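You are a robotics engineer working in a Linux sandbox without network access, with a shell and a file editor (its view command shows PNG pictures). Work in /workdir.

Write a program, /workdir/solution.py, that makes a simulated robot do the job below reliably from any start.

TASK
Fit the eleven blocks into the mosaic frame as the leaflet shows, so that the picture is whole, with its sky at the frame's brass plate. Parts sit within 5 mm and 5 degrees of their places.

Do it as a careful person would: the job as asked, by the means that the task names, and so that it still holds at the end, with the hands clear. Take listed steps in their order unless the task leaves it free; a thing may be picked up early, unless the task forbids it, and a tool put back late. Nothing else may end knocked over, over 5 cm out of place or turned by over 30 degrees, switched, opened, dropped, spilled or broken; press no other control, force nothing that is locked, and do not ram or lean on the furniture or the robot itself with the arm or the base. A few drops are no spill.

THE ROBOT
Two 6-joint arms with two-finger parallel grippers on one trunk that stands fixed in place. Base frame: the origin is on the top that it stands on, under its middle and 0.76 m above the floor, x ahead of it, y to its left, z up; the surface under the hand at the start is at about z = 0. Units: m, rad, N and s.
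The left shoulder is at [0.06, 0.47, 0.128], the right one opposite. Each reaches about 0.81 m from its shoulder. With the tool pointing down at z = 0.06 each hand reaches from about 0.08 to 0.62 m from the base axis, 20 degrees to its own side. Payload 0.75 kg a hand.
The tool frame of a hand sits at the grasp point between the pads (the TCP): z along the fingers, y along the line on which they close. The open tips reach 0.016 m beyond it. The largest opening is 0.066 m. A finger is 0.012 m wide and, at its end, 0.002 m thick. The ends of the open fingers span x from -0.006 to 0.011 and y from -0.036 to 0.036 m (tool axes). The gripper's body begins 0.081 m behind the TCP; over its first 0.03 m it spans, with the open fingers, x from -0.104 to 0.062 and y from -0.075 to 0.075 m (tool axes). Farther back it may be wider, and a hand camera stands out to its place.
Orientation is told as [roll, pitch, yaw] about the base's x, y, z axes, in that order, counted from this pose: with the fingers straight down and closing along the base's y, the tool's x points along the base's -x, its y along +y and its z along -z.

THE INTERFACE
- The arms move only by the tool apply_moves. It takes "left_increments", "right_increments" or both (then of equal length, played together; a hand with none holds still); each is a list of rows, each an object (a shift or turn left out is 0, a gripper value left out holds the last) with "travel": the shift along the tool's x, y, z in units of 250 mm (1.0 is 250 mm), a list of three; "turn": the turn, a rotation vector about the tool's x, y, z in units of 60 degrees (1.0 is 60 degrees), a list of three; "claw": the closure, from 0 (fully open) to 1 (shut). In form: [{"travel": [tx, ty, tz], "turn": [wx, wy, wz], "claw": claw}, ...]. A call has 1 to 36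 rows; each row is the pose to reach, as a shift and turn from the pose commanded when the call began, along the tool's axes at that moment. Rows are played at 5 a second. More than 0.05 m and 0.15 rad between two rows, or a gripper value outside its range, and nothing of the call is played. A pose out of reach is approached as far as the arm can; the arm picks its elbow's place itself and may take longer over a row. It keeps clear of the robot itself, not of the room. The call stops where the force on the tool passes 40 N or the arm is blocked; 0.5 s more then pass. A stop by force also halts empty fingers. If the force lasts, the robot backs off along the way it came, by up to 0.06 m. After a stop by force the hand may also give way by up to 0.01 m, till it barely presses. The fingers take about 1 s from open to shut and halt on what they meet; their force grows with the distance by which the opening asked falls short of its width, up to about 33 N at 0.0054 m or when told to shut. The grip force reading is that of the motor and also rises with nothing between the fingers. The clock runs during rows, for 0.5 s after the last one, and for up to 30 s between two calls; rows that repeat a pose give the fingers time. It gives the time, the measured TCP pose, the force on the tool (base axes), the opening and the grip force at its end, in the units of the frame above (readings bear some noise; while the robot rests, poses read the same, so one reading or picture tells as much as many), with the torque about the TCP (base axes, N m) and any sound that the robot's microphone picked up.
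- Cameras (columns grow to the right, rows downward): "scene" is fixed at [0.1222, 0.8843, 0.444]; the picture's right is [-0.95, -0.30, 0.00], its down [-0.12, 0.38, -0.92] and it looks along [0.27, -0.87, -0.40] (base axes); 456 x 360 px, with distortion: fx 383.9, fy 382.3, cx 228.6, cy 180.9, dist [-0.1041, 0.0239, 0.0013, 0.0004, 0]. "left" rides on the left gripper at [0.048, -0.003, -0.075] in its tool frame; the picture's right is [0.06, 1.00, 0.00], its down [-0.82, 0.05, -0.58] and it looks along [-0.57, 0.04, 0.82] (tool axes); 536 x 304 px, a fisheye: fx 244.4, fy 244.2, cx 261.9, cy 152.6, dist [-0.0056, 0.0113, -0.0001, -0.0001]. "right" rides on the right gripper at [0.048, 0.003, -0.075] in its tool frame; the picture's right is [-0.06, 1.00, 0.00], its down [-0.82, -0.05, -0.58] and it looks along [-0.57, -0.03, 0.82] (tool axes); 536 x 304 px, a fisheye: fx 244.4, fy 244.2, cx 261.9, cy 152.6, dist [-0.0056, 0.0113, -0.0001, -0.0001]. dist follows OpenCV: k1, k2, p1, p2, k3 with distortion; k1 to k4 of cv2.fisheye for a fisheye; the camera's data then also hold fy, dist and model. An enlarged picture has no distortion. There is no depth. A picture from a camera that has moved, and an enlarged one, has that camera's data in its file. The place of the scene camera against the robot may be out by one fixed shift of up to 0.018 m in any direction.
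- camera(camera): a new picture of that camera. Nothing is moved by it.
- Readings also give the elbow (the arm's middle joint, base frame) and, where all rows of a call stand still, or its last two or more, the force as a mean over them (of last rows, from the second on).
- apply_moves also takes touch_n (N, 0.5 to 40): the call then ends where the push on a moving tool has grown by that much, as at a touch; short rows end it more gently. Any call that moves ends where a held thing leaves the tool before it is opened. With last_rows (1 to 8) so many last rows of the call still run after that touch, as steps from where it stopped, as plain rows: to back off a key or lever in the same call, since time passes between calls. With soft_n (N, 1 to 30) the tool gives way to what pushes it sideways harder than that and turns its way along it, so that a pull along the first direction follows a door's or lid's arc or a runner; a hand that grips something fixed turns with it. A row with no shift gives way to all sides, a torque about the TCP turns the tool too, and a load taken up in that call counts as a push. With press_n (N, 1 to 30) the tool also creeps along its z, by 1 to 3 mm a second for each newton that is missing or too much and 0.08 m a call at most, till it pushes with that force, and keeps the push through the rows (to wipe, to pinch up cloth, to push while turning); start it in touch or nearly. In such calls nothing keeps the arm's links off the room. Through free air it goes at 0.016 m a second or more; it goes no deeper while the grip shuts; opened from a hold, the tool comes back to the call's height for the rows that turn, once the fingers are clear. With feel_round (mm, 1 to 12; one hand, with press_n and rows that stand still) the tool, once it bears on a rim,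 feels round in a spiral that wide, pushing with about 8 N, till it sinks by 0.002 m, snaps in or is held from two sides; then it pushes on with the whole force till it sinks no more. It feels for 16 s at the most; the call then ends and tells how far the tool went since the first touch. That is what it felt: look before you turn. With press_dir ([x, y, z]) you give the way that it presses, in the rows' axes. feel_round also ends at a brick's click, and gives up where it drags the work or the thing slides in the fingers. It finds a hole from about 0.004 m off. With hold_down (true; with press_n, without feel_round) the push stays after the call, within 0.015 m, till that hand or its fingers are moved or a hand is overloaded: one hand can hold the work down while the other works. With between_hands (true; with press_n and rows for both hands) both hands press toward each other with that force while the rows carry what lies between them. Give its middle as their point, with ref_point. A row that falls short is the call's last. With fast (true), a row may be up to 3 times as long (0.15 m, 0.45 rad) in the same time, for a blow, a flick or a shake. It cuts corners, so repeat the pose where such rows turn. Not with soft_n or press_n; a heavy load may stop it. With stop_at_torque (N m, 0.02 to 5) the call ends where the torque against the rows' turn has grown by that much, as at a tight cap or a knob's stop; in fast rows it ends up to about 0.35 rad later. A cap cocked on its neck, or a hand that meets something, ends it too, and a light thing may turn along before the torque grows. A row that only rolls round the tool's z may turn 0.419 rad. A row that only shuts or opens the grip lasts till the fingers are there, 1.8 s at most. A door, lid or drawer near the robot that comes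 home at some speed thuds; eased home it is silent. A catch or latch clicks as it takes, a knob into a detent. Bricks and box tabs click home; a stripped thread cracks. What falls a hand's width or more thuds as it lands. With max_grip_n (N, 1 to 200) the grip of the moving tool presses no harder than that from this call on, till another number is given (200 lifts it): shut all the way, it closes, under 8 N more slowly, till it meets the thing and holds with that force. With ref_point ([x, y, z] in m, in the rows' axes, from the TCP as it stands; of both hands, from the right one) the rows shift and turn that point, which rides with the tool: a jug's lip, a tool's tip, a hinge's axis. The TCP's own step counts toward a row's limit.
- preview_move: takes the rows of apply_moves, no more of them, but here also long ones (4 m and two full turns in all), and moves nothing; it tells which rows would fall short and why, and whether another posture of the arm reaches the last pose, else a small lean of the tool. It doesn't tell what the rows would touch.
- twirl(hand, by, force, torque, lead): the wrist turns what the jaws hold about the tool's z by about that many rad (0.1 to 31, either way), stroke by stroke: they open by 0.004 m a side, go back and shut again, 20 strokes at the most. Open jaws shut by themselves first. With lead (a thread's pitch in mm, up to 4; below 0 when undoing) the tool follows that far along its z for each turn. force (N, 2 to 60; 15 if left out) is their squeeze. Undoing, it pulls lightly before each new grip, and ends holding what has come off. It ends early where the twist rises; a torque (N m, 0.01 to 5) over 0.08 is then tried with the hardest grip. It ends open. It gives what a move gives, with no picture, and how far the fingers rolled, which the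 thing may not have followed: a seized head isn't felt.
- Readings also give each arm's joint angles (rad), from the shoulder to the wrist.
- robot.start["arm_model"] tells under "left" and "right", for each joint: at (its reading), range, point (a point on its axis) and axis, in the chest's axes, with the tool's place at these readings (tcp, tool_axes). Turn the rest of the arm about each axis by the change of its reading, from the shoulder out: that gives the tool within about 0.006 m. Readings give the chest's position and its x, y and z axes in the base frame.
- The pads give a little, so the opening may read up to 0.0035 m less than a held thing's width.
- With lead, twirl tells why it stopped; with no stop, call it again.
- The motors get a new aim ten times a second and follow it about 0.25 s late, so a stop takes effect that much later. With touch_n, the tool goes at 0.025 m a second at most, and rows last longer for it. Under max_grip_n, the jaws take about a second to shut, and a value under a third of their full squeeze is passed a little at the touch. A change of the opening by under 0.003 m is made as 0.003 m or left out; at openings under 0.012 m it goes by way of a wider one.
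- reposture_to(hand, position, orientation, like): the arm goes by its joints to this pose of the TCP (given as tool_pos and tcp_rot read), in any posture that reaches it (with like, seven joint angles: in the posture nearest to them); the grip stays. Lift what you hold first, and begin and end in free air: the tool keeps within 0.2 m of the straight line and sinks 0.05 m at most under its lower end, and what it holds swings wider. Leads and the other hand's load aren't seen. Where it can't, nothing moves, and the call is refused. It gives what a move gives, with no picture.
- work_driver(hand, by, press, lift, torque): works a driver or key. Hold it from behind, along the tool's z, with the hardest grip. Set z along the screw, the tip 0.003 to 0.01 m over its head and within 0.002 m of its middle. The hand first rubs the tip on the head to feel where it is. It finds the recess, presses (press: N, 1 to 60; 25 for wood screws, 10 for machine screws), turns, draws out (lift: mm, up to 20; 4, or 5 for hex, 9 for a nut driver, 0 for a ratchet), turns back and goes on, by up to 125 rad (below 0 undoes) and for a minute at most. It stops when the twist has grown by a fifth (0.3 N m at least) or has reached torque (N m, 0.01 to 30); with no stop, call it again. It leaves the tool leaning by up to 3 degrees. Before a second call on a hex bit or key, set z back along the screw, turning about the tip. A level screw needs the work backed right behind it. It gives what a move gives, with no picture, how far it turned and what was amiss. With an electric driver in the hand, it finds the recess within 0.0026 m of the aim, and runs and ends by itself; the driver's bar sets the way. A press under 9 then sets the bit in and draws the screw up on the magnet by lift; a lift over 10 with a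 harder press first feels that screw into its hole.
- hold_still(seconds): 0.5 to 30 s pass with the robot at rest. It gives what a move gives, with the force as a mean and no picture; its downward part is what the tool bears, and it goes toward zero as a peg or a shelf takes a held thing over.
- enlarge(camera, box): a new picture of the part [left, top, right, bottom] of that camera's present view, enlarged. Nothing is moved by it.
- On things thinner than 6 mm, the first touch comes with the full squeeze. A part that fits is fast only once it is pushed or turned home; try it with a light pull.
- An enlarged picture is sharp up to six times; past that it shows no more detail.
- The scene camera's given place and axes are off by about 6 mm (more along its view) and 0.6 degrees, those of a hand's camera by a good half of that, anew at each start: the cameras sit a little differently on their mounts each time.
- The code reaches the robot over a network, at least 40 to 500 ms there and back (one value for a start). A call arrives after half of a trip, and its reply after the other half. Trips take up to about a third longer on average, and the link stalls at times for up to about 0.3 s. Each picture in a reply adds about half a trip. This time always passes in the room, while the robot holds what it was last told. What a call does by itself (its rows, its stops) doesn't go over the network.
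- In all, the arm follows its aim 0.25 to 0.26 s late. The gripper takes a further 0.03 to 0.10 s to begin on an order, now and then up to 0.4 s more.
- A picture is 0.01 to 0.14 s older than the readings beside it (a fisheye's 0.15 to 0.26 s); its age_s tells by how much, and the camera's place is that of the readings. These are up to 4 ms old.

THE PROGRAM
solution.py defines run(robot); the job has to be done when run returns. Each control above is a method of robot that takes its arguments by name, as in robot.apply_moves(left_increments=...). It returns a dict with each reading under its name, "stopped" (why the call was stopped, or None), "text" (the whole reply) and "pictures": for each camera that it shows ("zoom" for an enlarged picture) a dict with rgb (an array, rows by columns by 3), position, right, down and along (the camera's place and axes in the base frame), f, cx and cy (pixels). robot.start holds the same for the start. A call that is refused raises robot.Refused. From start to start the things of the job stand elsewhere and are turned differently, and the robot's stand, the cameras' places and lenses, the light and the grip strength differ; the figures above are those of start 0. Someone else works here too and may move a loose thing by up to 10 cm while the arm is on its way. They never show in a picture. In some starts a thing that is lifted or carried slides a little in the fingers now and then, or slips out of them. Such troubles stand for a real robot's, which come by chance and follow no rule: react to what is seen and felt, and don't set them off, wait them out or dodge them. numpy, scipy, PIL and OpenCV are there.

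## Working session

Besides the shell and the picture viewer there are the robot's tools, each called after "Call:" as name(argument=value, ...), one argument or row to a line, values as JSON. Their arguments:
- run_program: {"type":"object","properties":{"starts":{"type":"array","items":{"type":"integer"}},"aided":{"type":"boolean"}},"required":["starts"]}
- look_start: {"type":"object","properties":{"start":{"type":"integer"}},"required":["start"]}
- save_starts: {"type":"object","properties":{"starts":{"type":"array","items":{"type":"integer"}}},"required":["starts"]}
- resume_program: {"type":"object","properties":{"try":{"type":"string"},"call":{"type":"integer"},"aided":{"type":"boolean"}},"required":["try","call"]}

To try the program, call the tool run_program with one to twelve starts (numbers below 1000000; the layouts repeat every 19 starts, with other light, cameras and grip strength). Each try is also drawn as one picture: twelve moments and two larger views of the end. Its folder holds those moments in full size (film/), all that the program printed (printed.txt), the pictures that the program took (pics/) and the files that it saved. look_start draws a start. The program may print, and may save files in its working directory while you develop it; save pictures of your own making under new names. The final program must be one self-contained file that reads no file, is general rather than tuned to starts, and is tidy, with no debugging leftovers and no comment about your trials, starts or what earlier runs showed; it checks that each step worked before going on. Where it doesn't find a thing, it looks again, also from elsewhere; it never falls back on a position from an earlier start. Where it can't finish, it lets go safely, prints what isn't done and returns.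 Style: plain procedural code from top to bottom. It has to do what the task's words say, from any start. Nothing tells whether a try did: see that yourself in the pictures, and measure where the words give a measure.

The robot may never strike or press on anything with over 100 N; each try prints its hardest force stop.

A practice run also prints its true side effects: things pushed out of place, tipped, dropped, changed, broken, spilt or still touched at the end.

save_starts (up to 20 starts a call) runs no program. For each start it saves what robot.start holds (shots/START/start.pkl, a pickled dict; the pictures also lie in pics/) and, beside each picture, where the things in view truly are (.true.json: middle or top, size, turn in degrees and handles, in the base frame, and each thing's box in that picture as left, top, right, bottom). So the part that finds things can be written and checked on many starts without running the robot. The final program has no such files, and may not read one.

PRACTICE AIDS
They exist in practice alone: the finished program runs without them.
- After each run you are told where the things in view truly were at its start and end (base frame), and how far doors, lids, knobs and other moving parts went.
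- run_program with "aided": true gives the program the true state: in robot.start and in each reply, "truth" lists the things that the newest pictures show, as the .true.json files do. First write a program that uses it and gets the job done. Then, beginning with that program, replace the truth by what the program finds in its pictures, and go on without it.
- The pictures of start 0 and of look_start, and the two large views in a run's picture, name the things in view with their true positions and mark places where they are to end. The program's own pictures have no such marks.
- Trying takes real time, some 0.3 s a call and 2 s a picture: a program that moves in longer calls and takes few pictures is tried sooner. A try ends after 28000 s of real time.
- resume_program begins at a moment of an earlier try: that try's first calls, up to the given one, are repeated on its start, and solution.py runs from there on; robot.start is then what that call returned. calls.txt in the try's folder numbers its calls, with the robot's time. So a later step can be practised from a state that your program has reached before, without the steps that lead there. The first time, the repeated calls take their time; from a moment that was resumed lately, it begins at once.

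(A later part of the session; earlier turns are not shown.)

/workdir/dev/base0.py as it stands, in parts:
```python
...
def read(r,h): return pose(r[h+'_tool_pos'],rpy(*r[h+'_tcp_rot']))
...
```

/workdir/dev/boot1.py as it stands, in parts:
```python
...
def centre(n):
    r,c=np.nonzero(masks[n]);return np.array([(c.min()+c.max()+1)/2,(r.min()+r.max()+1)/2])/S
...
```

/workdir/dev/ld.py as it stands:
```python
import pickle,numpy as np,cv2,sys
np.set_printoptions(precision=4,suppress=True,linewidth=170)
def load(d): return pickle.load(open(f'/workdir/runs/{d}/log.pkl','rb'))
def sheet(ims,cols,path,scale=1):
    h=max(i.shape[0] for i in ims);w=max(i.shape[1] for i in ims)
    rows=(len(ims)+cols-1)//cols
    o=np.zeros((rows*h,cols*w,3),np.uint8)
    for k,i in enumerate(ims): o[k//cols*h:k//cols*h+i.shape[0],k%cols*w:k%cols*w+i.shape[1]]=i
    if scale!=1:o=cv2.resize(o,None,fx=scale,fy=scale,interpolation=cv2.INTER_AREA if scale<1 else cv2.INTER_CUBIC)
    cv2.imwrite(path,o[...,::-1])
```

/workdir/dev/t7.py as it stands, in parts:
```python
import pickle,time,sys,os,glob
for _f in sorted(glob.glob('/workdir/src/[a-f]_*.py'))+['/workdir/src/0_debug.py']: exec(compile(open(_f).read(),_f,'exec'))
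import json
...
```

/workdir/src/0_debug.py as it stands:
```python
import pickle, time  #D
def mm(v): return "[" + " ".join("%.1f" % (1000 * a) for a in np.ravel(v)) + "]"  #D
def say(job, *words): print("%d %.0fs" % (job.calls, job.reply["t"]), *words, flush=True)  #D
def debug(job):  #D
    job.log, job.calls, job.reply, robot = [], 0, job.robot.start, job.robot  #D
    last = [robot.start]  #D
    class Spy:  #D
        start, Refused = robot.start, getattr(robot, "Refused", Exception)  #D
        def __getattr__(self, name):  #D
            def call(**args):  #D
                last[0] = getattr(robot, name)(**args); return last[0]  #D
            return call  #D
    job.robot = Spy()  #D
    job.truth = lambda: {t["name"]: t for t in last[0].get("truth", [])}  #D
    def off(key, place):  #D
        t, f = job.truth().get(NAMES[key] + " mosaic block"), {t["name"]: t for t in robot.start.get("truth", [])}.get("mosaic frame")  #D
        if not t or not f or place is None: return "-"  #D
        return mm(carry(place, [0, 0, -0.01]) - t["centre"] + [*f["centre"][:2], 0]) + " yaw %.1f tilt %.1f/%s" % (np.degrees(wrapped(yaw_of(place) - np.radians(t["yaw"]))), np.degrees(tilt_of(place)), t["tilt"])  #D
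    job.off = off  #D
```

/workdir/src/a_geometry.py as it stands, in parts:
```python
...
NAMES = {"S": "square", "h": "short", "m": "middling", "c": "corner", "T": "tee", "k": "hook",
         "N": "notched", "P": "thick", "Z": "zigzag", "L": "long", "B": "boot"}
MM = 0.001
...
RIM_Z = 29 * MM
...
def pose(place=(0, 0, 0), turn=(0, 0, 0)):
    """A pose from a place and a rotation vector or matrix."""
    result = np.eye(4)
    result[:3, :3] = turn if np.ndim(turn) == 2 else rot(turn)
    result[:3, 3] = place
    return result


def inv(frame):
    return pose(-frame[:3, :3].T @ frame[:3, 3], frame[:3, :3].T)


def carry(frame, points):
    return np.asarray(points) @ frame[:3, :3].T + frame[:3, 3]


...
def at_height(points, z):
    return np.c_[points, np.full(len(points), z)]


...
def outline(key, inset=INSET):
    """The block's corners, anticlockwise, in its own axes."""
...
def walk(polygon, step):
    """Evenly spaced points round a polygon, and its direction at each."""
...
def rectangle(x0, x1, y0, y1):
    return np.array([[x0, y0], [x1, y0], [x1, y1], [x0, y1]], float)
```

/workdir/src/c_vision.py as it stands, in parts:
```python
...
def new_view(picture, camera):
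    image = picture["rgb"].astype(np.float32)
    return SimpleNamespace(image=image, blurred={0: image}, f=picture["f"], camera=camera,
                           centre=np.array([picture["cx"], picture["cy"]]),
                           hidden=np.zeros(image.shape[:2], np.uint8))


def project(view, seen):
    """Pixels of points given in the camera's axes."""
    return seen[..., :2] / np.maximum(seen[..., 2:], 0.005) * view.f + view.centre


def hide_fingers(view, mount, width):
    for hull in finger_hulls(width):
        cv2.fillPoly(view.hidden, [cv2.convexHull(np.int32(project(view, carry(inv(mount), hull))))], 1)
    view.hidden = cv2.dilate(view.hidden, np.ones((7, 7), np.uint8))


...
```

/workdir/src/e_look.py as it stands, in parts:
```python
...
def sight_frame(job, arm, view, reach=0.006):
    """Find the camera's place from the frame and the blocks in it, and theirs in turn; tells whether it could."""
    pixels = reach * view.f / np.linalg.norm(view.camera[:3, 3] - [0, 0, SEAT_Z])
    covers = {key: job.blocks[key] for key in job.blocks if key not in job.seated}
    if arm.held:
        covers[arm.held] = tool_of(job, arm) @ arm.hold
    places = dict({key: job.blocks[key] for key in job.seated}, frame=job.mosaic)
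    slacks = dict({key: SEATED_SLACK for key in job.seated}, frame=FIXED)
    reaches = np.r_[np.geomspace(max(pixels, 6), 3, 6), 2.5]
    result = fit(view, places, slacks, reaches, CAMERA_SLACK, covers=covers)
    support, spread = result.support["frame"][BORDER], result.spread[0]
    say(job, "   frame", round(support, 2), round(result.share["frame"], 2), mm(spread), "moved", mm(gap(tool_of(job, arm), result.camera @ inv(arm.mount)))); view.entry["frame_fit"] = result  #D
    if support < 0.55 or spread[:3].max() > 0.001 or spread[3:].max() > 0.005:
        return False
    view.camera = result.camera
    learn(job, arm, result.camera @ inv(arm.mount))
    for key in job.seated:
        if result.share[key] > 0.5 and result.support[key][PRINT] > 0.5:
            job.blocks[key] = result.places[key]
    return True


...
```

Call:
run_program(
  starts=[0,8],
  aided=true,
)

```text
start 0: the program ran to its end; ended at 585 s after 382 calls; force stops 0; side effects: none; picture: runs/010_start0/film.png
truly, at the start (base frame, m): square mosaic block middle [0.257, -0.454, 0.01], turned -144.0 degrees; short mosaic block middle [0.407, -0.367, 0.019], turned -175.0 degrees; middling mosaic block middle [0.408, -0.27, 0.019], turned 92.0 degrees; corner mosaic block middle [0.209, -0.289, 0.015], turned -18.0 degrees; hook mosaic block middle [0.311, -0.197, 0.019], turned -89.0 degrees; tee mosaic block middle [0.408, 0.185, 0.019], turned 89.0 degrees; notched mosaic block middle [0.292, 0.273, 0.019], turned -88.0 degrees; thick mosaic block middle [0.408, -0.185, 0.019], turned 91.0 degrees; long mosaic block middle [0.303, 0.411, 0.018], turned 78.0 degrees; zigzag mosaic block middle [0.292, 0.185, 0.019], turned -92.0 degrees; boot mosaic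 block middle [0.408, 0.273, 0.019], turned 90.0 degrees; drying box door middle [0.501, -0.226, 0.127], turned to 0.0 degrees (shut 0.0, open 110.0); mosaic leaflet middle [0.555, 0.18, 0.143], turned -90.0 degrees; mosaic frame middle [0.35, 0.0, 0.021], turned -90.0 degrees; mosaic work board middle [0.35, 0.0, 0.008], turned -90.0 degrees; paint cup middle [0.42, 0.45, 0.03], turned -90.0 degrees
truly, at the end (base frame, m): square mosaic block middle [0.411, 0.079, 0.031], turned -90.0 degrees; short mosaic block middle [0.41, 0.038, 0.031], turned -91.0 degrees; middling mosaic block middle [0.394, 0.004, 0.031], turned -89.0 degrees; corner mosaic block middle [0.405, -0.037, 0.031], turned -88.0 degrees; hook mosaic block middle [0.392, -0.066, 0.036], turned -89.0 degrees; tee mosaic block middle [0.34, 0.079, 0.031], turned -90.0 degrees; notched mosaic block middle [0.295, 0.28, 0.019], turned -88.0 degrees; thick mosaic block middle [0.413, -0.178, 0.019], turned 91.0 degrees; long mosaic block middle [0.306, 0.419, 0.018], turned 79.0 degrees; zigzag mosaic block middle [0.296, 0.192, 0.019], turned -92.0 degrees; boot mosaic block middle [0.412, 0.281, 0.019], turned 90.0 degrees; drying box plug middle [0.42, -0.598, 0.16], turned 180.0 degrees; drying box knob middle [0.494, -0.404, 0.08], turned to -35.0 degrees (shut -35.0, open 35.0); paint cup middle [0.42, 0.45, 0.03], turned -90.0 degrees; drying box door middle [0.501, -0.226, 0.127], turned to 0.0 degrees (shut 0.0, open 110.0); drying box cord middle [0.471, -0.54, 0.031]
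truly, parts that move: drying box door turns from 0 (shut) to 110 (open) degrees: 0 at the start, 0 to 0 on the way, 0 at the end; drying box knob turns from -35 (shut) to 35 (open) degrees: -35 at the start, -35 to -35 on the way, -35 at the end
tilt 11.1/12
357 552s SEAT k [-3.6 -2.0 3.2 -16.6 -193.9 46.6]
357 552s plan k right cost 0.76 at [14.0 -28.0 -8.5] width 0.027 yaw -90 pitch 0 stage None
359 554s    frame 0.45 0.2 [1.8 1.4 0.5 7.2 6.9 5.5] moved [0.3 -2.8 1.7 -10.3 26.7 -9.6]
359 554s   sight k 0.84 moved [0.5 0.3 0.1 10.4 2.9 -3.0] off [-0.6 0.1 -3.5] yaw -0.5 tilt 10.6/12
361 556s    frame 0.43 0.19 [1.9 1.2 0.5 8.0 7.3 3.5] moved [1.7 -3.8 1.6 -8.4 29.8 21.0]
361 556s   sight k 0.82 moved [-0.2 -0.4 0.2 -17.6 -16.3 5.9] off [-0.6 -0.5 -3.3] yaw -0.2 tilt 11.5/12
362 558s   at grip [0.6 -1.1 0.6 -41.3 28.9 -10.1]
365 561s    load k 0.78 width 0.026 slid [-0.8 -0.3 -1.0 9.1 30.6 -7.6] off [-1.0 -1.3 -3.0] yaw 0.5 tilt 11.3/11
367 563s    load k 0.83 width 0.026 slid [0.1 0.0 -0.0 2.4 2.9 0.2] off [-0.1 -1.5 -3.4] yaw -0.1 tilt 0.2/0
367 563s    frame 0.57 0.14 [1.7 1.1 0.8 7.4 6.6 3.7] moved [0.9 -3.9 1.9 1.1 25.3 -2.9]
frame not seen
367 563s    now [1.5 11.0 34.6 3.8 -1.2 -1.3] off [-0.1 -1.5 -3.4] yaw -0.1 tilt 0.2/0
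367 563s   entry [3.0 1.3 -4.3] room [3.3]
369 565s    load k 0.83 width 0.026 slid [-0.0 0.0 0.1 -5.1 -1.5 0.2] off [-0.3 -1.0 -3.0] yaw -0.4 tilt 0.1/0
369 565s    frame 0.38 0.13 [1.6 0.9 0.6 6.5 6.0 5.8] moved [1.0 -1.8 0.7 19.3 32.3 -15.3]
frame not seen
369 565s    now [5.0 10.6 23.0 -0.8 -1.3 -6.7] off [-0.3 -1.0 -3.0] yaw -0.4 tilt 0.1/0
370 566s    steer [0.8 -0.2 -1.1 -7.8 -34.5 -1.2] [2.3, 3.1, -3.1]
371 568s    steer [-1.9 0.5 1.5 -15.1 -23.1 1.5] [0.0, -0.4, 3.4]
372 568s    load k 0.83 width 0.026 slid [0.0 0.0 0.0 -0.2 1.7 0.6] off [-1.0 -0.9 -3.0] yaw -0.3 tilt 1.5/1
372 568s    frame 0.33 0.14 [2.1 1.4 0.8 9.6 8.1 11.4] moved [0.6 -1.1 1.2 12.6 28.6 -13.6]
frame not seen
372 568s    now [3.2 1.9 16.0 -13.5 -21.9 -5.1] off [-1.0 -0.9 -3.0] yaw -0.3 tilt 1.5/1
373 570s    steer [-0.2 -0.3 -1.1 -21.2 -21.9 1.7] [-1.3, -3.6, 1.4]
374 571s    steer [-1.2 0.1 6.3 -21.6 -27.7 -1.9] [-4.0, -5.4, 8.8]
375 571s    load k 0.83 width 0.026 slid [-0.1 0.0 -0.5 -4.9 19.8 2.1] off [-0.4 -1.4 -2.9] yaw -0.2 tilt 1.7/2
375 571s    frame 0.39 0.15 [2.1 1.2 0.7 9.1 8.2 10.3] moved [-0.3 -1.8 1.2 11.5 26.7 -9.7]
frame not seen
375 571s    now [-1.3 -1.4 7.1 0.6 -30.4 -4.3] off [-0.4 -1.4 -2.9] yaw -0.2 tilt 1.7/2
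376 573s    steer [-6.3 -3.3 6.0 -22.1 -20.0 2.8] [-8.3, -8.0, 16.2]
380 577s    frame 0.45 0.37 [1.5 0.9 0.6 4.7 5.6 3.8] moved [-1.0 -1.1 0.6 9.6 23.1 -21.2]
380 577s   sight k 0.82 moved [0.0 0.1 -3.0 -175.4 -11.1 20.8] off [-0.9 -1.1 -2.8] yaw 0.2 tilt 11.2/12

start 8: the program ran to its end; ended at 43 s after 20 calls; force stops 0; side effects: mosaic leaflet is still touched; picture: runs/010_start8/film.png
truly, at the start (base frame, m): square mosaic block middle [0.239, -0.463, 0.017], turned 147.0 degrees; short mosaic block middle [0.387, -0.437, 0.019], turned 156.0 degrees; middling mosaic block middle [0.358, -0.32, 0.019], turned 92.0 degrees; corner mosaic block middle [0.197, -0.318, 0.019], turned 139.0 degrees; hook mosaic block middle [0.242, -0.235, 0.019], turned -89.0 degrees; tee mosaic block middle [0.358, 0.135, 0.019], turned 89.0 degrees; notched mosaic block middle [0.223, 0.234, 0.019], turned 16.0 degrees; thick mosaic block middle [0.358, -0.235, 0.019], turned 91.0 degrees; long mosaic block middle [0.269, 0.375, 0.016], turned 84.0 degrees; zigzag mosaic block middle [0.242, 0.135, 0.019], turned -92.0 degrees; boot mosaic block middle [0.363, 0.271, 0.019], turned 124.0 degrees; drying box door middle [0.451, -0.276, 0.127], turned to 0.0 degrees (shut 0.0, open 110.0); mosaic leaflet middle [0.505, 0.13, 0.143], turned -90.0 degrees; mosaic frame middle [0.3, -0.05, 0.021], turned -90.0 degrees; mosaic work board middle [0.3, -0.05, 0.008], turned -90.0 degrees; press screw middle [0.67, 0.119, 0.203], turned to 0.0 degrees (shut 0.0, open 1620.0)
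truly, at the end (base frame, m): square mosaic block middle [0.239, -0.463, 0.017], turned 147.0 degrees; short mosaic block middle [0.387, -0.437, 0.019], turned 156.0 degrees; middling mosaic block middle [0.358, -0.32, 0.019], turned 92.0 degrees; corner mosaic block middle [0.197, -0.318, 0.019], turned 139.0 degrees; hook mosaic block middle [0.242, -0.235, 0.019], turned -89.0 degrees; tee mosaic block middle [0.358, 0.135, 0.019], turned 89.0 degrees; notched mosaic block middle [0.223, 0.234, 0.019], turned 16.0 degrees; thick mosaic block middle [0.358, -0.235, 0.019], turned 91.0 degrees; long mosaic block middle [0.269, 0.375, 0.016], turned 84.0 degrees; zigzag mosaic block middle [0.242, 0.135, 0.019], turned -92.0 degrees; boot mosaic block middle [0.363, 0.271, 0.019], turned 124.0 degrees; drying box door middle [0.451, -0.276, 0.127], turned to 0.0 degrees (shut 0.0, open 110.0); mosaic leaflet middle [0.518, 0.13, 0.148], turned -91.0 degrees; press screw middle [0.67, 0.119, 0.203], turned to 0.0 degrees (shut 0.0, open 1620.0); bead jar lid middle [0.52, 0.41, 0.087], turned -90.0 degrees; bead jar middle [0.52, 0.41, 0.045], turned -90.0 degrees
truly, parts that move: drying box door turns from 0 (shut) to 110 (open) degrees: 0 at the start, 0 to 0 on the way, 0 at the end; press screw turns from 0 (shut) to 1620 (open) degrees: 0 at the start, 0 to 0 on the way, 0 at the end; drying box knob turns from -35 (shut) to 35 (open) degrees: -35 at the start, -35 to -35 on the way, -35 at the end
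4 7s mount left [-0.1 -2.6 -0.9 -0.7 -0.2 0.1]
6 12s    frame 0.97 0.59 [0.8 0.6 0.7 2.6 3.7 1.8] moved [0.2 1.1 -1.0 -5.9 -7.1 -2.1]
9 18s    frame 0.98 0.72 [0.3 1.1 0.4 4.0 1.9 2.0] moved [-1.2 -1.2 0.5 2.8 4.9 1.7]
9 18s calibrated left [-9.3 -0.9 3.4 26.9 12.8 -15.6] [296.8 -47.8 -0.0 -0.0 0.0 3.1]
12 27s mount right [-0.4 -0.4 0.4 1.1 0.1 -0.6]
14 31s    frame 0.98 0.58 [0.8 0.6 0.6 2.5 3.6 1.8] moved [0.7 2.4 -0.1 -3.5 -1.0 -5.2]
17 38s    frame 0.98 0.71 [0.3 0.9 0.4 3.4 1.9 1.6] moved [1.1 -3.0 -1.1 -1.8 0.8 -0.1]
17 38s calibrated right [7.4 1.2 8.3 -4.8 26.4 -23.3] [292.9 -50.1 0.1 -0.1 0.2 -0.0]
20 43s found h 0.88 off [1.1 -2.7 -2.9] yaw 0.6 tilt 3.7/0
20 43s found m 0.88 off [1.6 -3.1 -4.2] yaw 0.0 tilt 0.4/0
20 43s found k 0.85 off [1.7 -2.4 -5.6] yaw -0.2 tilt 0.7/0
20 43s found P 0.89 off [1.6 -3.1 -4.2] yaw -0.5 tilt 0.8/0
Not done: no clear way for the left arm
```

```bash
cd /workdir; cut -c1-170 runs/010_start0/printed.txt | head -150
```

```text
4 7s mount left [0.8 -1.2 1.4 -3.9 0.0 5.8]
6 12s    frame 0.97 0.61 [0.8 0.6 0.6 2.5 3.6 1.8] moved [5.1 -0.5 0.2 -7.2 -13.5 -1.8]
9 19s    frame 0.95 0.72 [0.2 0.8 0.3 2.6 1.5 1.5] moved [-2.3 1.8 -2.2 5.5 13.5 -0.5]
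9 19s calibrated left [-22.1 11.2 -8.3 51.4 -76.6 -49.9] [366.6 -0.1 0.1 -0.0 0.2 6.0]
16 33s mount right [-3.5 -2.2 3.0 -1.6 0.3 3.4]
22 44s    frame 0.73 0.64 [1.2 0.9 0.9 3.7 5.4 1.6] moved [-2.2 4.4 11.1 3.6 -5.6 -9.2]
25 50s    frame 0.98 0.67 [0.3 0.9 0.4 2.8 1.9 2.0] moved [-2.4 -5.9 9.2 -0.9 -7.4 -9.6]
25 50s calibrated right [-9.6 18.2 0.7 -12.4 -26.0 -52.6] [357.3 -2.6 -0.1 0.0 -0.1 -17.1]
27 54s found S 0.87 off [5.9 -1.4 -2.6] yaw 0.2 tilt 1.4/0
27 54s found h 0.87 off [7.0 -2.5 -1.3] yaw -0.3 tilt 3.4/0
27 54s found m 0.88 off [7.2 -2.1 -0.4] yaw -0.1 tilt 0.9/0
27 54s found k 0.81 off [7.1 -1.7 -0.4] yaw -0.8 tilt 1.6/0
29 69s found P 0.91 off [7.8 -2.2 -3.2] yaw -0.4 tilt 1.1/0
32 81s found N 0.84 off [-1.7 -0.9 -4.7] yaw 0.1 tilt 1.0/0
32 81s found Z 0.87 off [-2.0 -1.0 -3.6] yaw -0.1 tilt 0.3/0
32 81s found L 0.89 off [-0.9 1.8 -8.4] yaw 0.2 tilt 7.3/8
32 81s found B 0.86 off [-1.7 -0.9 -3.8] yaw 0.2 tilt 0.8/0
34 89s found T 0.92 off [-2.2 -2.1 -2.3] yaw 0.3 tilt 0.4/0
37 97s found c 0.85 off [2.9 -1.4 -2.3] yaw -1.0 tilt 12.0/11
37 97s SEAT S [525.5 -143.3 -22.6 22.6 12.8 -939.0]
37 97s plan S right cost 1.64 at [0.0 -0.0 -8.5] width 0.055 yaw 180 pitch 0 stage [-180.0 -60.0 20.0 -0.0 -0.0 -2618.0]
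39 103s   sight S 0.85 moved [-2.9 -2.9 2.8 -13.9 8.3 -8.7] off [3.0 -4.5 0.2] yaw -0.3 tilt 1.2/0
41 105s   sight S 0.9 moved [-1.0 0.3 0.2 7.4 5.1 1.8] off [1.9 -4.1 0.4] yaw -0.2 tilt 0.7/0
42 107s   at grip [-1.1 0.0 0.6 -2.5 86.9 2.1]
45 111s    load S 0.86 width 0.0543 slid [-0.8 0.2 0.8 52.8 -72.8 3.8] off [3.0 -4.3 0.8] yaw -0.2 tilt 5.2/4
47 115s    load S 0.87 width 0.0543 slid [-0.0 0.0 0.0 -0.2 -0.7 -0.4] off [-0.1 -1.7 -2.0] yaw -0.9 tilt 0.2/0
52 122s   sight S 0.89 moved [0.1 0.9 -3.5 -2.0 -5.8 -1.9] off [-0.3 -1.6 -2.5] yaw 0.1 tilt 0.3/0
52 122s SEAT S [128.6 -224.3 -22.5 4.6 1.5 -1046.0]
52 122s plan S left cost 0.21 at [0.0 0.0 -8.5] width 0.055 yaw 0 pitch 0 stage None
56 133s   sight S 0.9 moved [-1.5 2.9 2.4 8.5 2.3 8.3] off [-1.8 1.4 -0.1] yaw 0.5 tilt 0.5/0
58 135s   sight S 0.91 moved [-0.3 -0.2 0.2 -2.5 0.1 -0.6] off [-2.1 1.2 0.1] yaw 0.5 tilt 0.3/0
59 137s   at grip [3.2 -0.8 -1.0 12.0 -3.0 -0.2]
62 140s    load S 0.85 width 0.054 slid [-2.2 -0.1 -1.1 -13.2 -9.0 -2.3] off [-1.4 0.8 0.2] yaw -0.2 tilt 0.1/0
64 144s    load S 0.89 width 0.054 slid [-0.0 0.0 0.0 1.7 -4.6 1.6] off [-2.0 -1.3 -1.4] yaw 0.2 tilt 0.5/0
64 144s    frame 0.79 0.46 [0.8 0.5 1.5 5.8 2.8 2.5] moved [1.7 2.8 0.6 -3.7 -9.4 1.1]
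frame not seen
64 144s    now [-2.8 -3.0 34.6 -8.4 2.4 3.5] off [-2.0 -1.3 -1.4] yaw 0.2 tilt 0.5/0
64 144s   entry [0.0 0.0 0.0] room [21.0]
66 146s    load S 0.9 width 0.054 slid [-0.0 0.0 0.1 1.5 -0.8 0.4] off [-2.8 -1.8 -1.7] yaw 0.1 tilt 0.3/0
66 146s    frame 0.78 0.46 [0.6 0.3 1.1 4.6 2.8 2.0] moved [2.3 2.2 -0.4 -9.1 -9.5 -1.1]
frame not seen
66 146s    now [-1.2 -0.8 23.3 -5.4 0.5 1.0] off [-2.8 -1.8 -1.7] yaw 0.1 tilt 0.3/0
67 148s    steer [1.0 1.0 0.6 -2.8 2.2 4.1] [1.4, -0.9, 3.0]
68 148s    load S 0.9 width 0.054 slid [0.0 0.0 -0.0 0.0 0.4 -0.1] off [-2.2 -1.2 -1.0] yaw 0.1 tilt 0.3/0
68 148s    frame 0.68 0.37 [0.6 0.4 1.1 5.3 4.2 2.2] moved [2.5 1.8 0.3 -0.3 -3.1 1.8]
frame not seen
68 148s    now [0.2 -0.2 15.0 -4.8 3.3 2.2] off [-2.2 -1.2 -1.0] yaw 0.1 tilt 0.3/0
69 150s    steer [0.2 1.3 -0.6 -0.7 4.5 -2.1] [-3.5, 3.4, 1.5]
70 151s    steer [0.5 0.1 0.6 -13.4 14.7 0.0] [-5.5, 5.9, 2.6]
71 151s    load S 0.91 width 0.054 slid [-0.0 0.0 0.1 0.1 -1.5 0.2] off [-2.2 -1.1 -1.6] yaw -0.0 tilt 1.2/1
71 151s    frame 0.68 0.28 [1.5 0.5 0.9 6.0 13.2 2.8] moved [2.5 2.3 0.2 -2.1 -3.8 1.1]
frame not seen
71 151s    now [1.9 -3.4 0.4 -14.9 15.1 -0.3] off [-2.2 -1.1 -1.6] yaw -0.0 tilt 1.2/1
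72 153s    steer [4.5 -3.7 0.6 -14.2 13.6 -14.1] [-8.8, 6.3, 2.0]
76 157s    frame 0.83 0.58 [0.7 0.6 1.3 5.4 2.4 1.9] moved [0.7 1.9 2.1 6.2 -11.3 4.5]
76 157s   sight S 0.88 moved [-0.7 1.0 -1.4 -23.6 -17.1 -0.3] off [-3.1 -1.9 -1.8] yaw 0.2 tilt 0.6/0
76 157s SEAT S [1.8 -2.1 -0.8 3.0 -9.8 -14.4]
76 157s SEAT h [397.4 7.4 -12.3 57.7 29.5 -1488.8]
76 157s plan h right cost 0.87 at [7.0 0.0 -7.5] width 0.055 yaw 0 pitch 15 stage None
80 170s   sight h 0.93 moved [-3.4 -1.8 0.7 63.6 29.2 14.2] off [3.3 -3.7 -0.6] yaw 0.4 tilt 3.2/0
82 172s   sight h 0.9 moved [-0.2 -0.6 -0.4 -41.9 8.2 -5.1] off [3.0 -4.7 -1.0] yaw 0.1 tilt 1.2/0
83 173s   at grip [-0.8 0.7 0.3 -2.5 34.2 -1.2]
86 176s    load h 0.88 width 0.054 slid [0.3 -0.1 0.1 3.9 30.6 -4.9] off [3.2 -4.7 -1.4] yaw -0.4 tilt 2.6/2
90 188s    load h 0.9 width 0.054 slid [0.0 -0.0 -0.5 5.7 -37.5 2.1] off [1.7 -2.4 -4.2] yaw -0.9 tilt 2.7/1
90 188s    frame 0.77 0.31 [0.6 0.5 0.3 2.5 3.5 1.6] moved [-1.8 2.1 3.2 0.9 3.9 11.2]
90 188s    now [2.8 8.6 35.0 -17.3 -44.7 12.5] off [-0.2 -0.3 -1.0] yaw -0.3 tilt 2.7/1
90 188s   entry [4.2 0.1 -1.6] room [3.0]
92 191s    load h 0.88 width 0.054 slid [0.0 -0.0 -0.1 -0.1 -8.5 0.3] off [-0.8 -0.4 -0.9] yaw -0.1 tilt 0.7/1
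92 191s    frame 0.68 0.26 [0.6 0.5 0.3 2.7 4.6 1.6] moved [0.5 0.3 -0.2 -1.0 3.5 -0.2]
92 191s    now [6.3 11.6 20.9 -8.1 -13.2 -2.2] off [-0.3 -0.1 -1.1] yaw -0.1 tilt 0.9/1
93 192s    steer [-1.2 -1.7 -1.7 -71.1 7.8 -0.7] [13.1, 15.5, -0.6]
94 193s    steer [1.4 -0.5 1.3 -78.1 6.3 -0.1] [-4.1, -4.4, -4.2]
95 194s    steer [-0.9 0.9 0.5 -45.2 -6.0 0.7] [-3.0, -3.2, -4.1]
96 195s    steer [-0.1 0.5 -0.0 -40.1 -15.4 1.1] [4.8, 6.2, -1.0]
97 197s    steer [-1.4 0.3 0.8 -20.0 -34.5 0.7] [1.8, 1.7, 3.7]
98 197s    load h 0.88 width 0.054 slid [-0.0 0.0 0.0 6.7 8.7 0.8] off [-0.6 -0.0 -1.8] yaw -0.0 tilt 2.1/1
98 197s    frame 0.78 0.26 [0.6 0.5 0.2 2.6 4.3 1.5] moved [-0.3 -0.3 0.4 0.5 -4.3 -0.5]
98 197s    now [3.5 0.9 15.6 -25.4 -21.6 -1.1] off [-0.8 -0.3 -1.4] yaw -0.1 tilt 1.9/1
99 198s    steer [0.5 -2.4 -4.2 -32.4 -46.7 6.4] [-3.2, -4.0, 1.0]
100 200s    steer [-0.4 0.8 1.0 -29.6 -46.6 -5.1] [-1.7, -1.1, 1.7]
101 200s    load h 0.84 width 0.054 slid [0.0 0.0 -0.0 5.1 -5.0 1.4] off [-0.9 -0.3 -0.9] yaw -0.3 tilt 3.5/1
101 200s    frame 0.86 0.18 [0.9 0.4 0.2 3.1 8.4 1.7] moved [-0.7 0.6 -0.4 -0.4 -4.0 1.1]
frame not seen
101 200s    now [4.8 -0.3 1.1 -36.2 -48.9 -5.3] off [-0.9 -0.3 -0.9] yaw -0.3 tilt 3.5/1
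102 202s    steer [-0.5 -2.3 0.9 -24.8 -33.3 0.0] [-0.2, -0.2, 5.2]
106 205s    frame 0.85 0.39 [0.5 0.6 0.3 2.9 3.1 1.5] moved [-0.6 -0.9 -0.1 1.0 0.2 -0.9]
106 205s   sight h 0.84 moved [0.7 -1.6 -1.4 42.3 24.2 -3.8] off [-0.7 -0.4 -1.5] yaw -0.2 tilt 2.9/0
106 205s SEAT h [-1.5 0.8 -0.5 -49.1 9.1 -2.8]
106 205s SEAT m [272.1 23.0 -11.4 7.2 24.3 -3108.1]
106 205s plan m right cost 2.26 at [-0.0 -0.0 -7.5] width 0.027 yaw 90 pitch 15 stage [0.0 -300.0 29.0 0.0 0.0 2618.0]
110 219s   sight m 0.89 moved [-10.7 -0.4 -1.6 6.6 3.9 10.0] off [-3.5 -2.4 -2.0] yaw 0.5 tilt 0.7/0
112 221s   sight m 0.92 moved [-0.5 -0.6 -0.0 0.2 10.2 -0.0] off [-4.1 -3.0 -2.0] yaw 0.5 tilt 0.2/0
113 223s   at grip [-2.3 1.9 -1.6 -21.8 36.5 0.6]
116 226s    load m 0.88 width 0.026 slid [2.6 -0.0 -1.8 16.0 36.2 2.0] off [-3.3 -2.9 -2.2] yaw 0.7 tilt 2.0/2
120 239s    load m 0.92 width 0.026 slid [-0.1 -0.0 0.0 -3.8 -0.6 -2.2] off [-3.0 -2.9 -2.1] yaw 0.1 tilt 0.4/0
125 246s   sight m 0.89 moved [2.1 -2.1 -3.9 10.3 10.6 13.9] off [-3.5 -2.3 -2.5] yaw -0.0 tilt 0.6/0
125 246s SEAT m [302.4 -28.4 -13.5 -12.8 2.1 -2077.6]
125 246s plan m right cost 1.04 at [-0.0 -21.0 -7.5] width 0.027 yaw -90 pitch 15 stage None
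128 256s   sight m 0.86 moved [-0.2 0.3 0.1 44.4 18.3 2.4] off [-3.9 -1.6 -2.3] yaw 0.1 tilt 3.4/0
130 258s   sight m 0.9 moved [-0.5 -0.1 0.0 -32.7 0.3 0.5] off [-4.4 -2.0 -2.3] yaw 0.1 tilt 1.8/0
131 260s   at grip [-0.3 -2.3 -3.2 -45.9 70.8 0.6]
134 263s    load m 0.9 width 0.0263 slid [-1.7 0.2 -2.8 59.9 -77.2 16.5] off [-3.7 -2.7 -2.8] yaw 0.1 tilt 4.9/4
137 269s    load m 0.76 width 0.0263 slid [-0.0 0.0 -0.0 2.8 -6.3 1.5] off [-1.6 -2.1 -1.0] yaw 0.7 tilt 0.7/1
137 269s    frame 0.95 0.17 [0.4 0.6 0.2 2.7 2.0 1.4] moved [1.2 1.6 -0.4 -3.3 -1.0 -10.4]
137 269s    now [1.8 10.5 33.6 -11.0 -4.4 -15.3] off [-0.4 -0.8 -1.4] yaw 0.1 tilt 0.7/1
137 269s   entry [1.5 -0.0 -1.9] room [3.9]
139 271s    load m 0.77 width 0.0263 slid [-0.0 -0.0 0.0 1.8 1.0 0.0] off [-0.0 -0.1 -2.1] yaw -0.3 tilt 0.4/1
139 271s    frame 0.89 0.07 [0.5 0.8 0.2 4.6 3.9 2.4] moved [0.0 0.0 -0.1 0.5 1.4 -0.1]
139 271s    now [4.1 10.9 20.8 -8.7 0.8 -4.9] off [0.0 -0.1 -2.2] yaw -0.3 tilt 0.5/1
140 272s    steer [-2.7 -2.6 -0.3 22.6 -30.8 7.2] [4.8, 10.6, -2.8]
141 274s    steer [2.4 1.2 -0.2 20.3 -35.5 -9.5] [2.2, 4.8, -3.7]
142 274s    steer [-1.0 -1.5 0.4 18.6 -30.7 3.2] [3.4, 5.8, -3.1]
143 276s    steer [0.3 0.6 0.6 13.6 -30.7 2.1] [0.8, 2.8, -3.6]
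144 277s    steer [-0.7 -0.2 -1.1 -14.1 -17.5 0.5] [-4.5, -8.6, 0.7]
145 277s    load m 0.78 width 0.0263 slid [-0.0 -0.0 -0.0 -1.9 1.2 -1.2] off [-0.8 -0.2 -1.6] yaw -0.1 tilt 1.2/2
145 277s    frame 0.0 0.02 [1.6 1.6 0.5 9.5 6.4 12.2] moved [-1.1 0.6 -0.2 4.9 -5.2 -5.1]
frame not seen
145 277s    now [2.4 0.1 13.4 -11.3 -17.4 -1.5] off [-0.8 -0.2 -1.6] yaw -0.1 tilt 1.2/2
146 279s    steer [0.5 0.2 -2.0 -9.4 -32.0 -3.1] [-3.7, -8.2, 0.0]
147 280s    steer [-2.4 0.5 3.4 -15.3 -28.1 1.4] [1.6, 3.6, 2.8]
148 280s    load m 0.78 width 0.0263 slid [0.0 -0.0 -0.0 -5.8 -0.4 -1.8] off [-0.0 -0.4 -1.3] yaw 0.0 tilt 2.0/3
148 280s    frame 0.0 0.0 [1.9 1.7 0.5 10.6 11.9 17.0] moved [-0.0 0.5 -1.0 -4.1 -5.9 -1.5]
frame not seen
148 280s    now [0.7 -1.2 3.7 -13.3 -32.4 0.6] off [-0.0 -0.4 -1.3] yaw 0.0 tilt 2.0/3
149 282s    steer [-1.0 -1.4 0.1 -18.6 -31.2 1.2] [-2.9, -4.0, 3.2]
153 286s    frame 0.83 0.31 [0.9 0.8 0.2 3.8 4.0 3.4] moved [-4.4 -0.9 -0.7 -0.8 7.6 -1.9]
153 286s   sight m 0.82 moved [-0.2 4.4 -1.7 22.1 2.0 -12.1] off [-4.4 -1.1 -2.5] yaw -0.6 tilt 1.3/0
153 286s SEAT m [-6.0 0.8 -1.5 -20.7 -9.0 -10.6]
153 286s plan m left cost 0.73 at [-0.0 -28.0 -7.5] width 0.027 yaw -90 pitch 15 stage None
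158 303s    frame 0.58 0.23 [1.5 1.7 0.3 7.3 6.7 5.3] moved [-3.2 -2.2 -0.1 -3.6 6.0 -9.1]
158 303s   sight m 0.81 moved [3.2 2.5 1.7 -71.9 -37.5 5.2] off [-0.8 0.7 -0.8] yaw -0.4 tilt 4.7/0
160 305s    frame 0.96 0.12 [1.2 1.7 0.6 7.0 5.8 7.3] moved [-3.5 -0.5 -1.1 -2.1 9.7 -10.8]
160 305s   sight m 0.82 moved [-0.1 -0.5 -0.9 32.4 30.3 -0.4] off [-1.2 0.5 -1.7] yaw -0.3 tilt 2.9/0
161 306s   at grip [2.1 -0.7 1.3 -49.0 -31.2 5.7]
164 310s    load m 0.85 width 0.0263 slid [-1.1 0.6 1.2 50.4 -34.0 20.8] off [-1.9 0.7 -1.4] yaw 0.1 tilt 2.8/3
166 311s    load m 0.84 width 0.0263 slid [-0.0 -0.0 0.0 10.6 3.5 2.8] off [-1.7 0.5 -1.4] yaw -0.0 tilt 1.0/2
166 311s    frame 0.63 0.19 [1.4 1.2 0.3 5.9 6.0 4.4] moved [-2.9 -0.9 0.5 -4.2 2.7 -9.1]
frame not seen
166 311s    now [-2.7 -1.7 34.6 -0.2 18.0 -0.1] off [-1.7 0.5 -1.4] yaw -0.0 tilt 1.0/2
166 311s   entry [0.0 -0.0 -0.1] room [6.2]
168 313s    load m 0.84 width 0.0263 slid [-0.0 -0.0 -0.0 -9.2 -0.6 -3.7] off [-1.4 0.4 -1.5] yaw 0.2 tilt 0.1/2
168 313s    frame 0.79 0.13 [1.4 1.2 0.5 6.2 6.4 5.2] moved [-2.9 -0.7 0.7 0.4 1.5 -11.9]
frame not seen
168 313s    now [-2.4 -0.5 23.5 -1.9 -0.4 2.8] off [-1.4 0.4 -1.5] yaw 0.2 tilt 0.1/2
169 314s    steer [1.4 0.8 -2.3 0.8 -13.3 -1.4] [1.6, -3.2, 1.0]
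170 316s    steer [-0.1 -0.3 2.8 1.6 -2.1 1.1] [-0.6, 1.6, 1.3]
171 316s    load m 0.84 width 0.0263 slid [0.0 -0.0 0.0 -0.4 -0.7 -0.8] off [-0.9 0.2 -2.1] yaw 0.1 tilt 0.2/2
171 316s    frame 0.88 0.1 [1.3 1.2 0.5 6.1 6.0 5.6] moved [-3.5 0.1 0.8 -1.8 -2.0 -10.6]
frame not seen
171 316s    now [-2.2 -0.9 16.9 1.4 2.3 1.7] off [-0.9 0.2 -2.1] yaw 0.1 tilt 0.2/2
```

View /workdir/runs/010_start8/film.png

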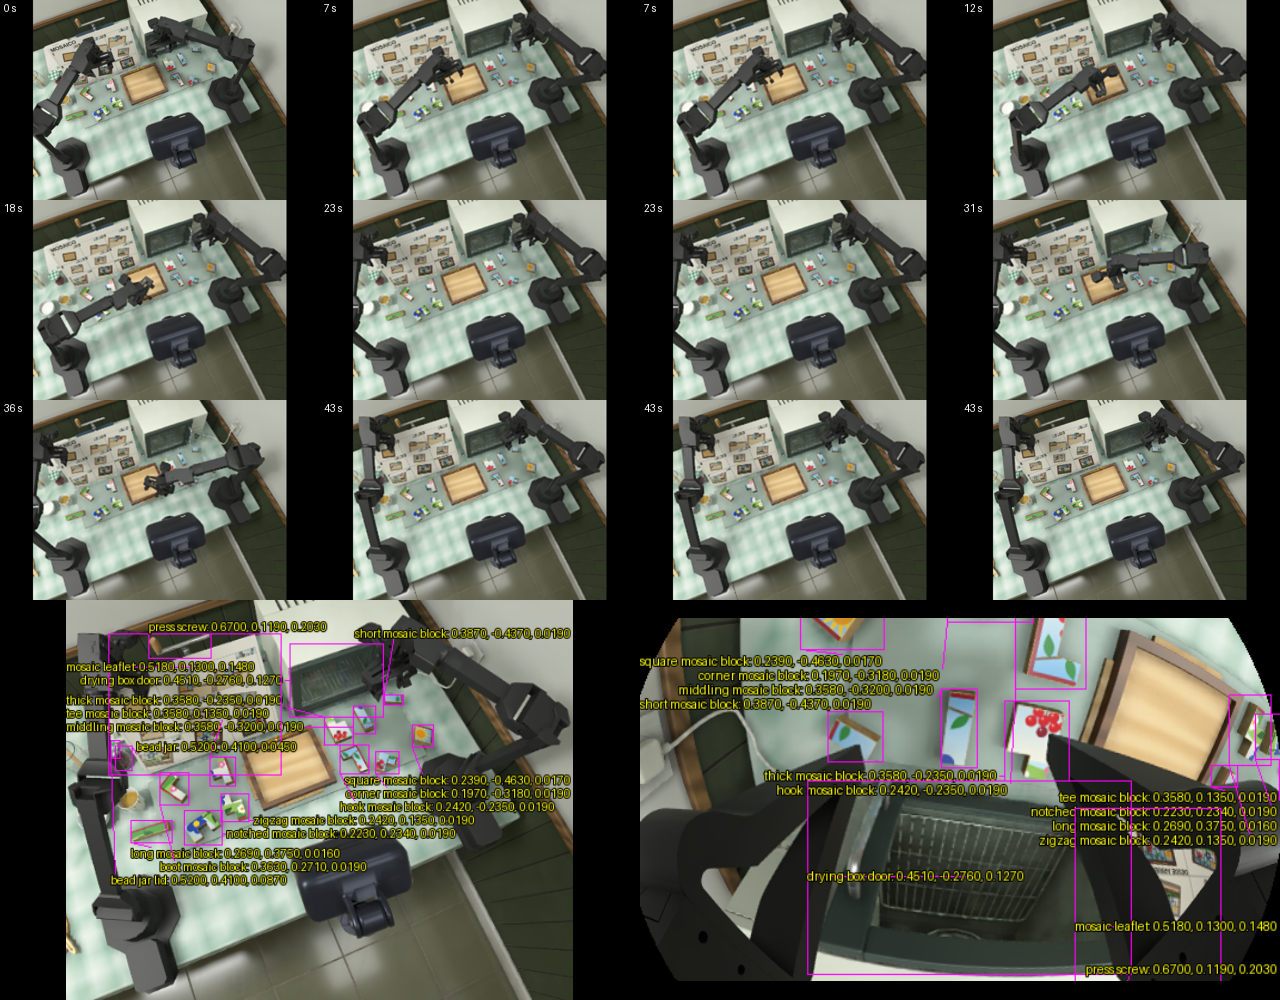

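View /workdir/runs/010_start0/film.png

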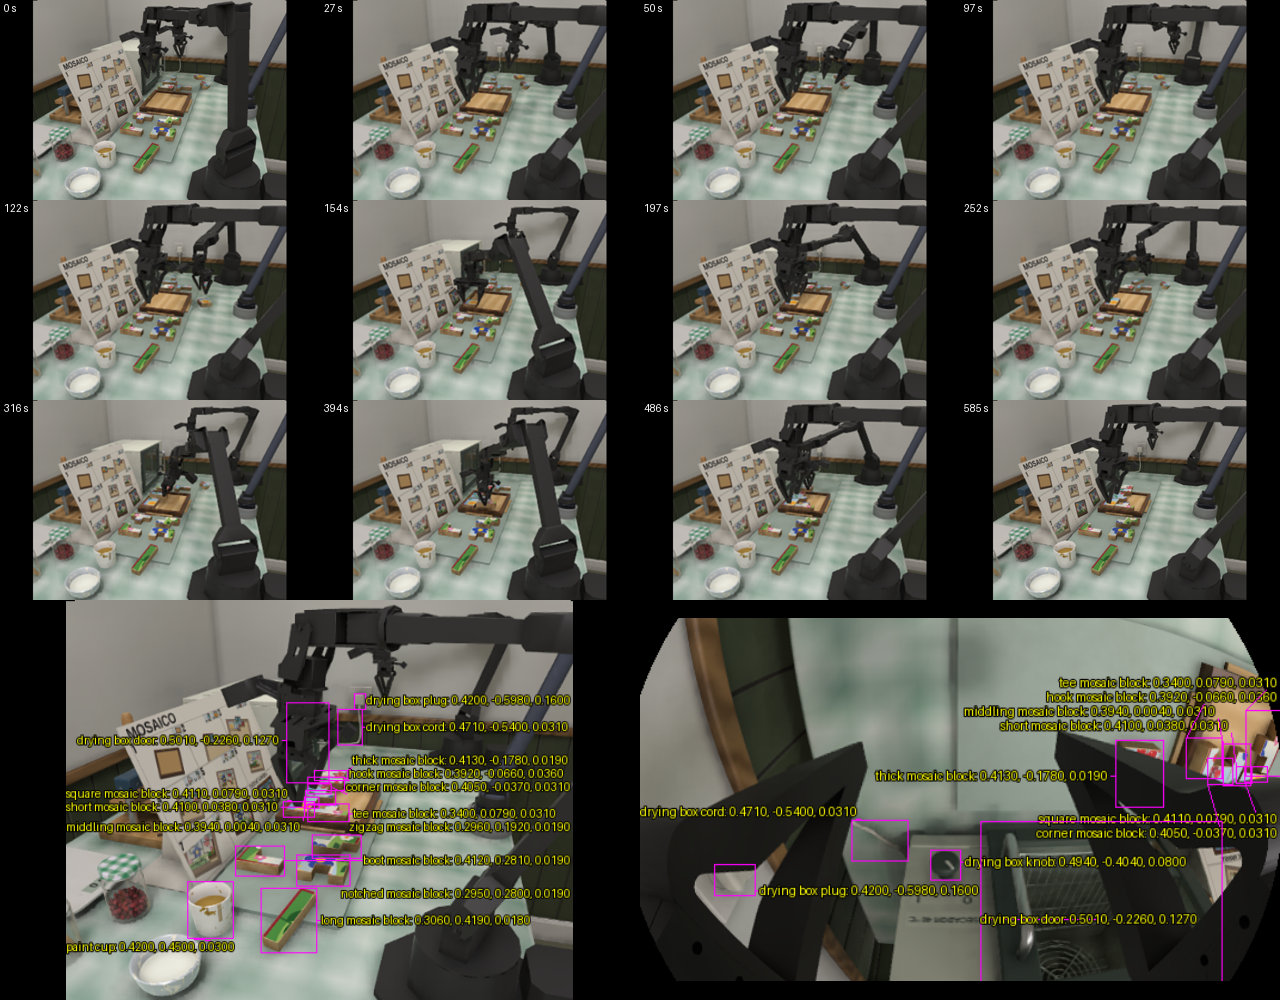

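```bash
cd /workdir/dev; cat > lib.py <<'EOF'
import pickle,time,sys,os,glob
for _f in sorted(glob.glob('/workdir/src/[a-z]_*.py'))+['/workdir/src/0_debug.py']: exec(compile(open(_f).read(),_f,'exec'))
from ld import load,sheet
campose=read_camera;readpose=read_tool
def draw(im,view,key,place,col,camera=None):
    camera=view.camera if camera is None else camera
    if key in NAMES: cv2.polylines(im,[np.int32(np.clip(project(view,carry(inv(camera)@place,at_height(outline(key),0))),-9999,9999)*16)],True,col,1,cv2.LINE_AA,4)
    else:
        for x,y in ((98.5,84.5),(112.5,98.5)):
            for a in project(view,carry(inv(camera)@place,at_height(walk(rectangle(-x,x,-y,y)*MM,.004)[0],RIM_Z))):cv2.circle(im,tuple(np.int32(np.clip(a,-9,999))),1,col,-1)
def start_of(d): return pickle.load(open('/workdir/shots/%d/start.pkl'%(int(d.split('start')[1])%19),'rb'))
def view_of(e,lens=None):
    v=new_view(e['picture'],e['camera']);hide_fingers(v,e['mount'],e['width'])
    vv,u=(np.indices(v.hidden.shape)-v.centre[::-1,None,None])/v.f;s=np.hypot(u,vv)+1e-9
    v.hidden[np.abs(152.6+244.4*np.arctan(s)*vv/s-152)>152]=1
    return v
MOS=pose(turn=[0,0,-np.pi/2])
def shown(e):
    v=view_of(e);im=e['picture']['rgb'].copy();im[v.hidden>0]//=2
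    for k,p in e['found'].items():
        if p is not None:draw(im,v,k,p,(255,0,255),e['frame_fit'].camera if 'frame_fit' in e and not e['held'] and e.get('frame_ok') else None)
    if 'frame_fit' in e:
        r=e['frame_fit']
        for k,p in r.places.items():draw(im,v,k,p,(0,255,0),r.camera)
    cv2.putText(im,'%d %s %s'%(e['call'],e['hand'],e['held'] or ''),(5,22),0,.7,(255,255,0),2);return im
EOF
cat > sv.py <<'EOF'
from lib import *
L=load(sys.argv[1]);calls=[int(a) for a in sys.argv[2:] if '-' not in a]+[c for a in sys.argv[2:] if '-' in a for c in range(int(a.split('-')[0]),int(a.split('-')[1])+1)]
ims=[shown(e) for e in L if e['tag']=='view' and e['call'] in calls]
cols=min(4,len(ims));sheet(ims,cols,'../v/a.png',min(1,1700/536/cols))
EOF
python sv.py 010_start0 64 71 76 90 98 137 145 153 166 367 372 380
python - <<'EOF'
from lib import *
for e in load('010_start8'):
    if e['tag']=='move':print(e['t'],e['hand'],mm(e['tool'][:3,3]),e['joints'].round(2),mm(e['joints']-e['command']),e['force'],e['text'][-200:])
EOF
cat ../runs/010_start8/calls.txt
```

```text
7.2 left [-72.2 45.0 215.3] [-1.13  0.58  0.9  -0.09  1.47 -1.13] [-0.1 3.0 18.2 2.1 2.1 1.4] [-3.8, 7.6, -3.4] 
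12.5 left [-69.0 50.5 139.6] [-1.22  0.69  0.96 -0.02  1.47  0.29] [4.7 30.5 6.0 -2.4 -1.8 0.8] [4.7, -13.7, 2.3] 
17.5 left [-103.5 19.5 128.0] [-1.34  0.54  1.28  0.09  0.96 -1.86] [26.6 8.0 -1.4 -65.3 10.8 160.3] [3.2, -13.4, 0.5] 
18.4 left [-103.0 19.4 127.9] [-1.34  0.54  1.28  0.09  0.95 -1.88] [99.8 -28.8 47.3 -250.3 -54.7 603.0] [3.3, -12.1, 0.6] 
23.3 left [165.4 366.3 239.9] [-0.37  0.47  0.97  0.02  1.73  0.04] [-41.2 672.5 -806.4 17.7 184.4 374.0] [-10.6, 4.2, -4.8] 
26.6 right [-72.0 -1.2 219.2] [ 1.2   0.53  0.96 -0.    1.66  1.19] [1.7 -0.0 25.9 -0.1 -7.5 -0.4] [-4.2, -9.9, -4.7] 
31.4 right [-70.0 -50.7 139.5] [ 1.15  0.38  1.43  0.    1.3  -0.32] [2.1 23.1 8.2 -3.1 -3.2 1.1] [4.9, 9.6, 1.8] 
36.5 right [-106.1 -17.3 127.9] [ 1.31  0.23  1.72 -0.16  0.79  2.03] [-0.5 7.2 4.8 1.4 -0.8 2.2] [0.7, 1.7, 2.9] 
37.6 right [-107.1 -16.4 128.7] [ 1.34  0.23  1.72 -0.22  0.8   2.16] [-72.7 -22.2 32.7 166.4 -49.4 -383.9] [0.3, -1.3, 1.7] 
39.1 left [219.8 311.4 256.8] [-0.44  0.95  0.09  0.04  2.14  0.15] [-103.5 1153.9 -1695.1 39.1 597.5 484.1] [-6.2, 1.4, -2.0] 
42.6 right [-1.1 -281.1 246.1] [ 0.54 -0.07  1.59 -0.    1.63  0.35] [-84.6 264.3 -208.2 -8.9 7.0 -307.5] [1.0, 0.7, -4.9] 
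1 1.8 s reposture_to
2 3.4 s reposture_to
3 7.2 s apply_moves
4 7.3 s enlarge
5 12.5 s apply_moves
6 12.7 s enlarge
7 17.5 s apply_moves
8 18.4 s apply_moves
9 18.6 s enlarge
10 23.3 s apply_moves
11 26.6 s apply_moves
12 26.8 s enlarge
13 31.4 s apply_moves
14 31.6 s enlarge
15 36.5 s apply_moves
16 37.6 s apply_moves
17 37.8 s enlarge
18 39.1 s apply_moves
19 42.6 s apply_moves
20 42.8 s enlarge
```

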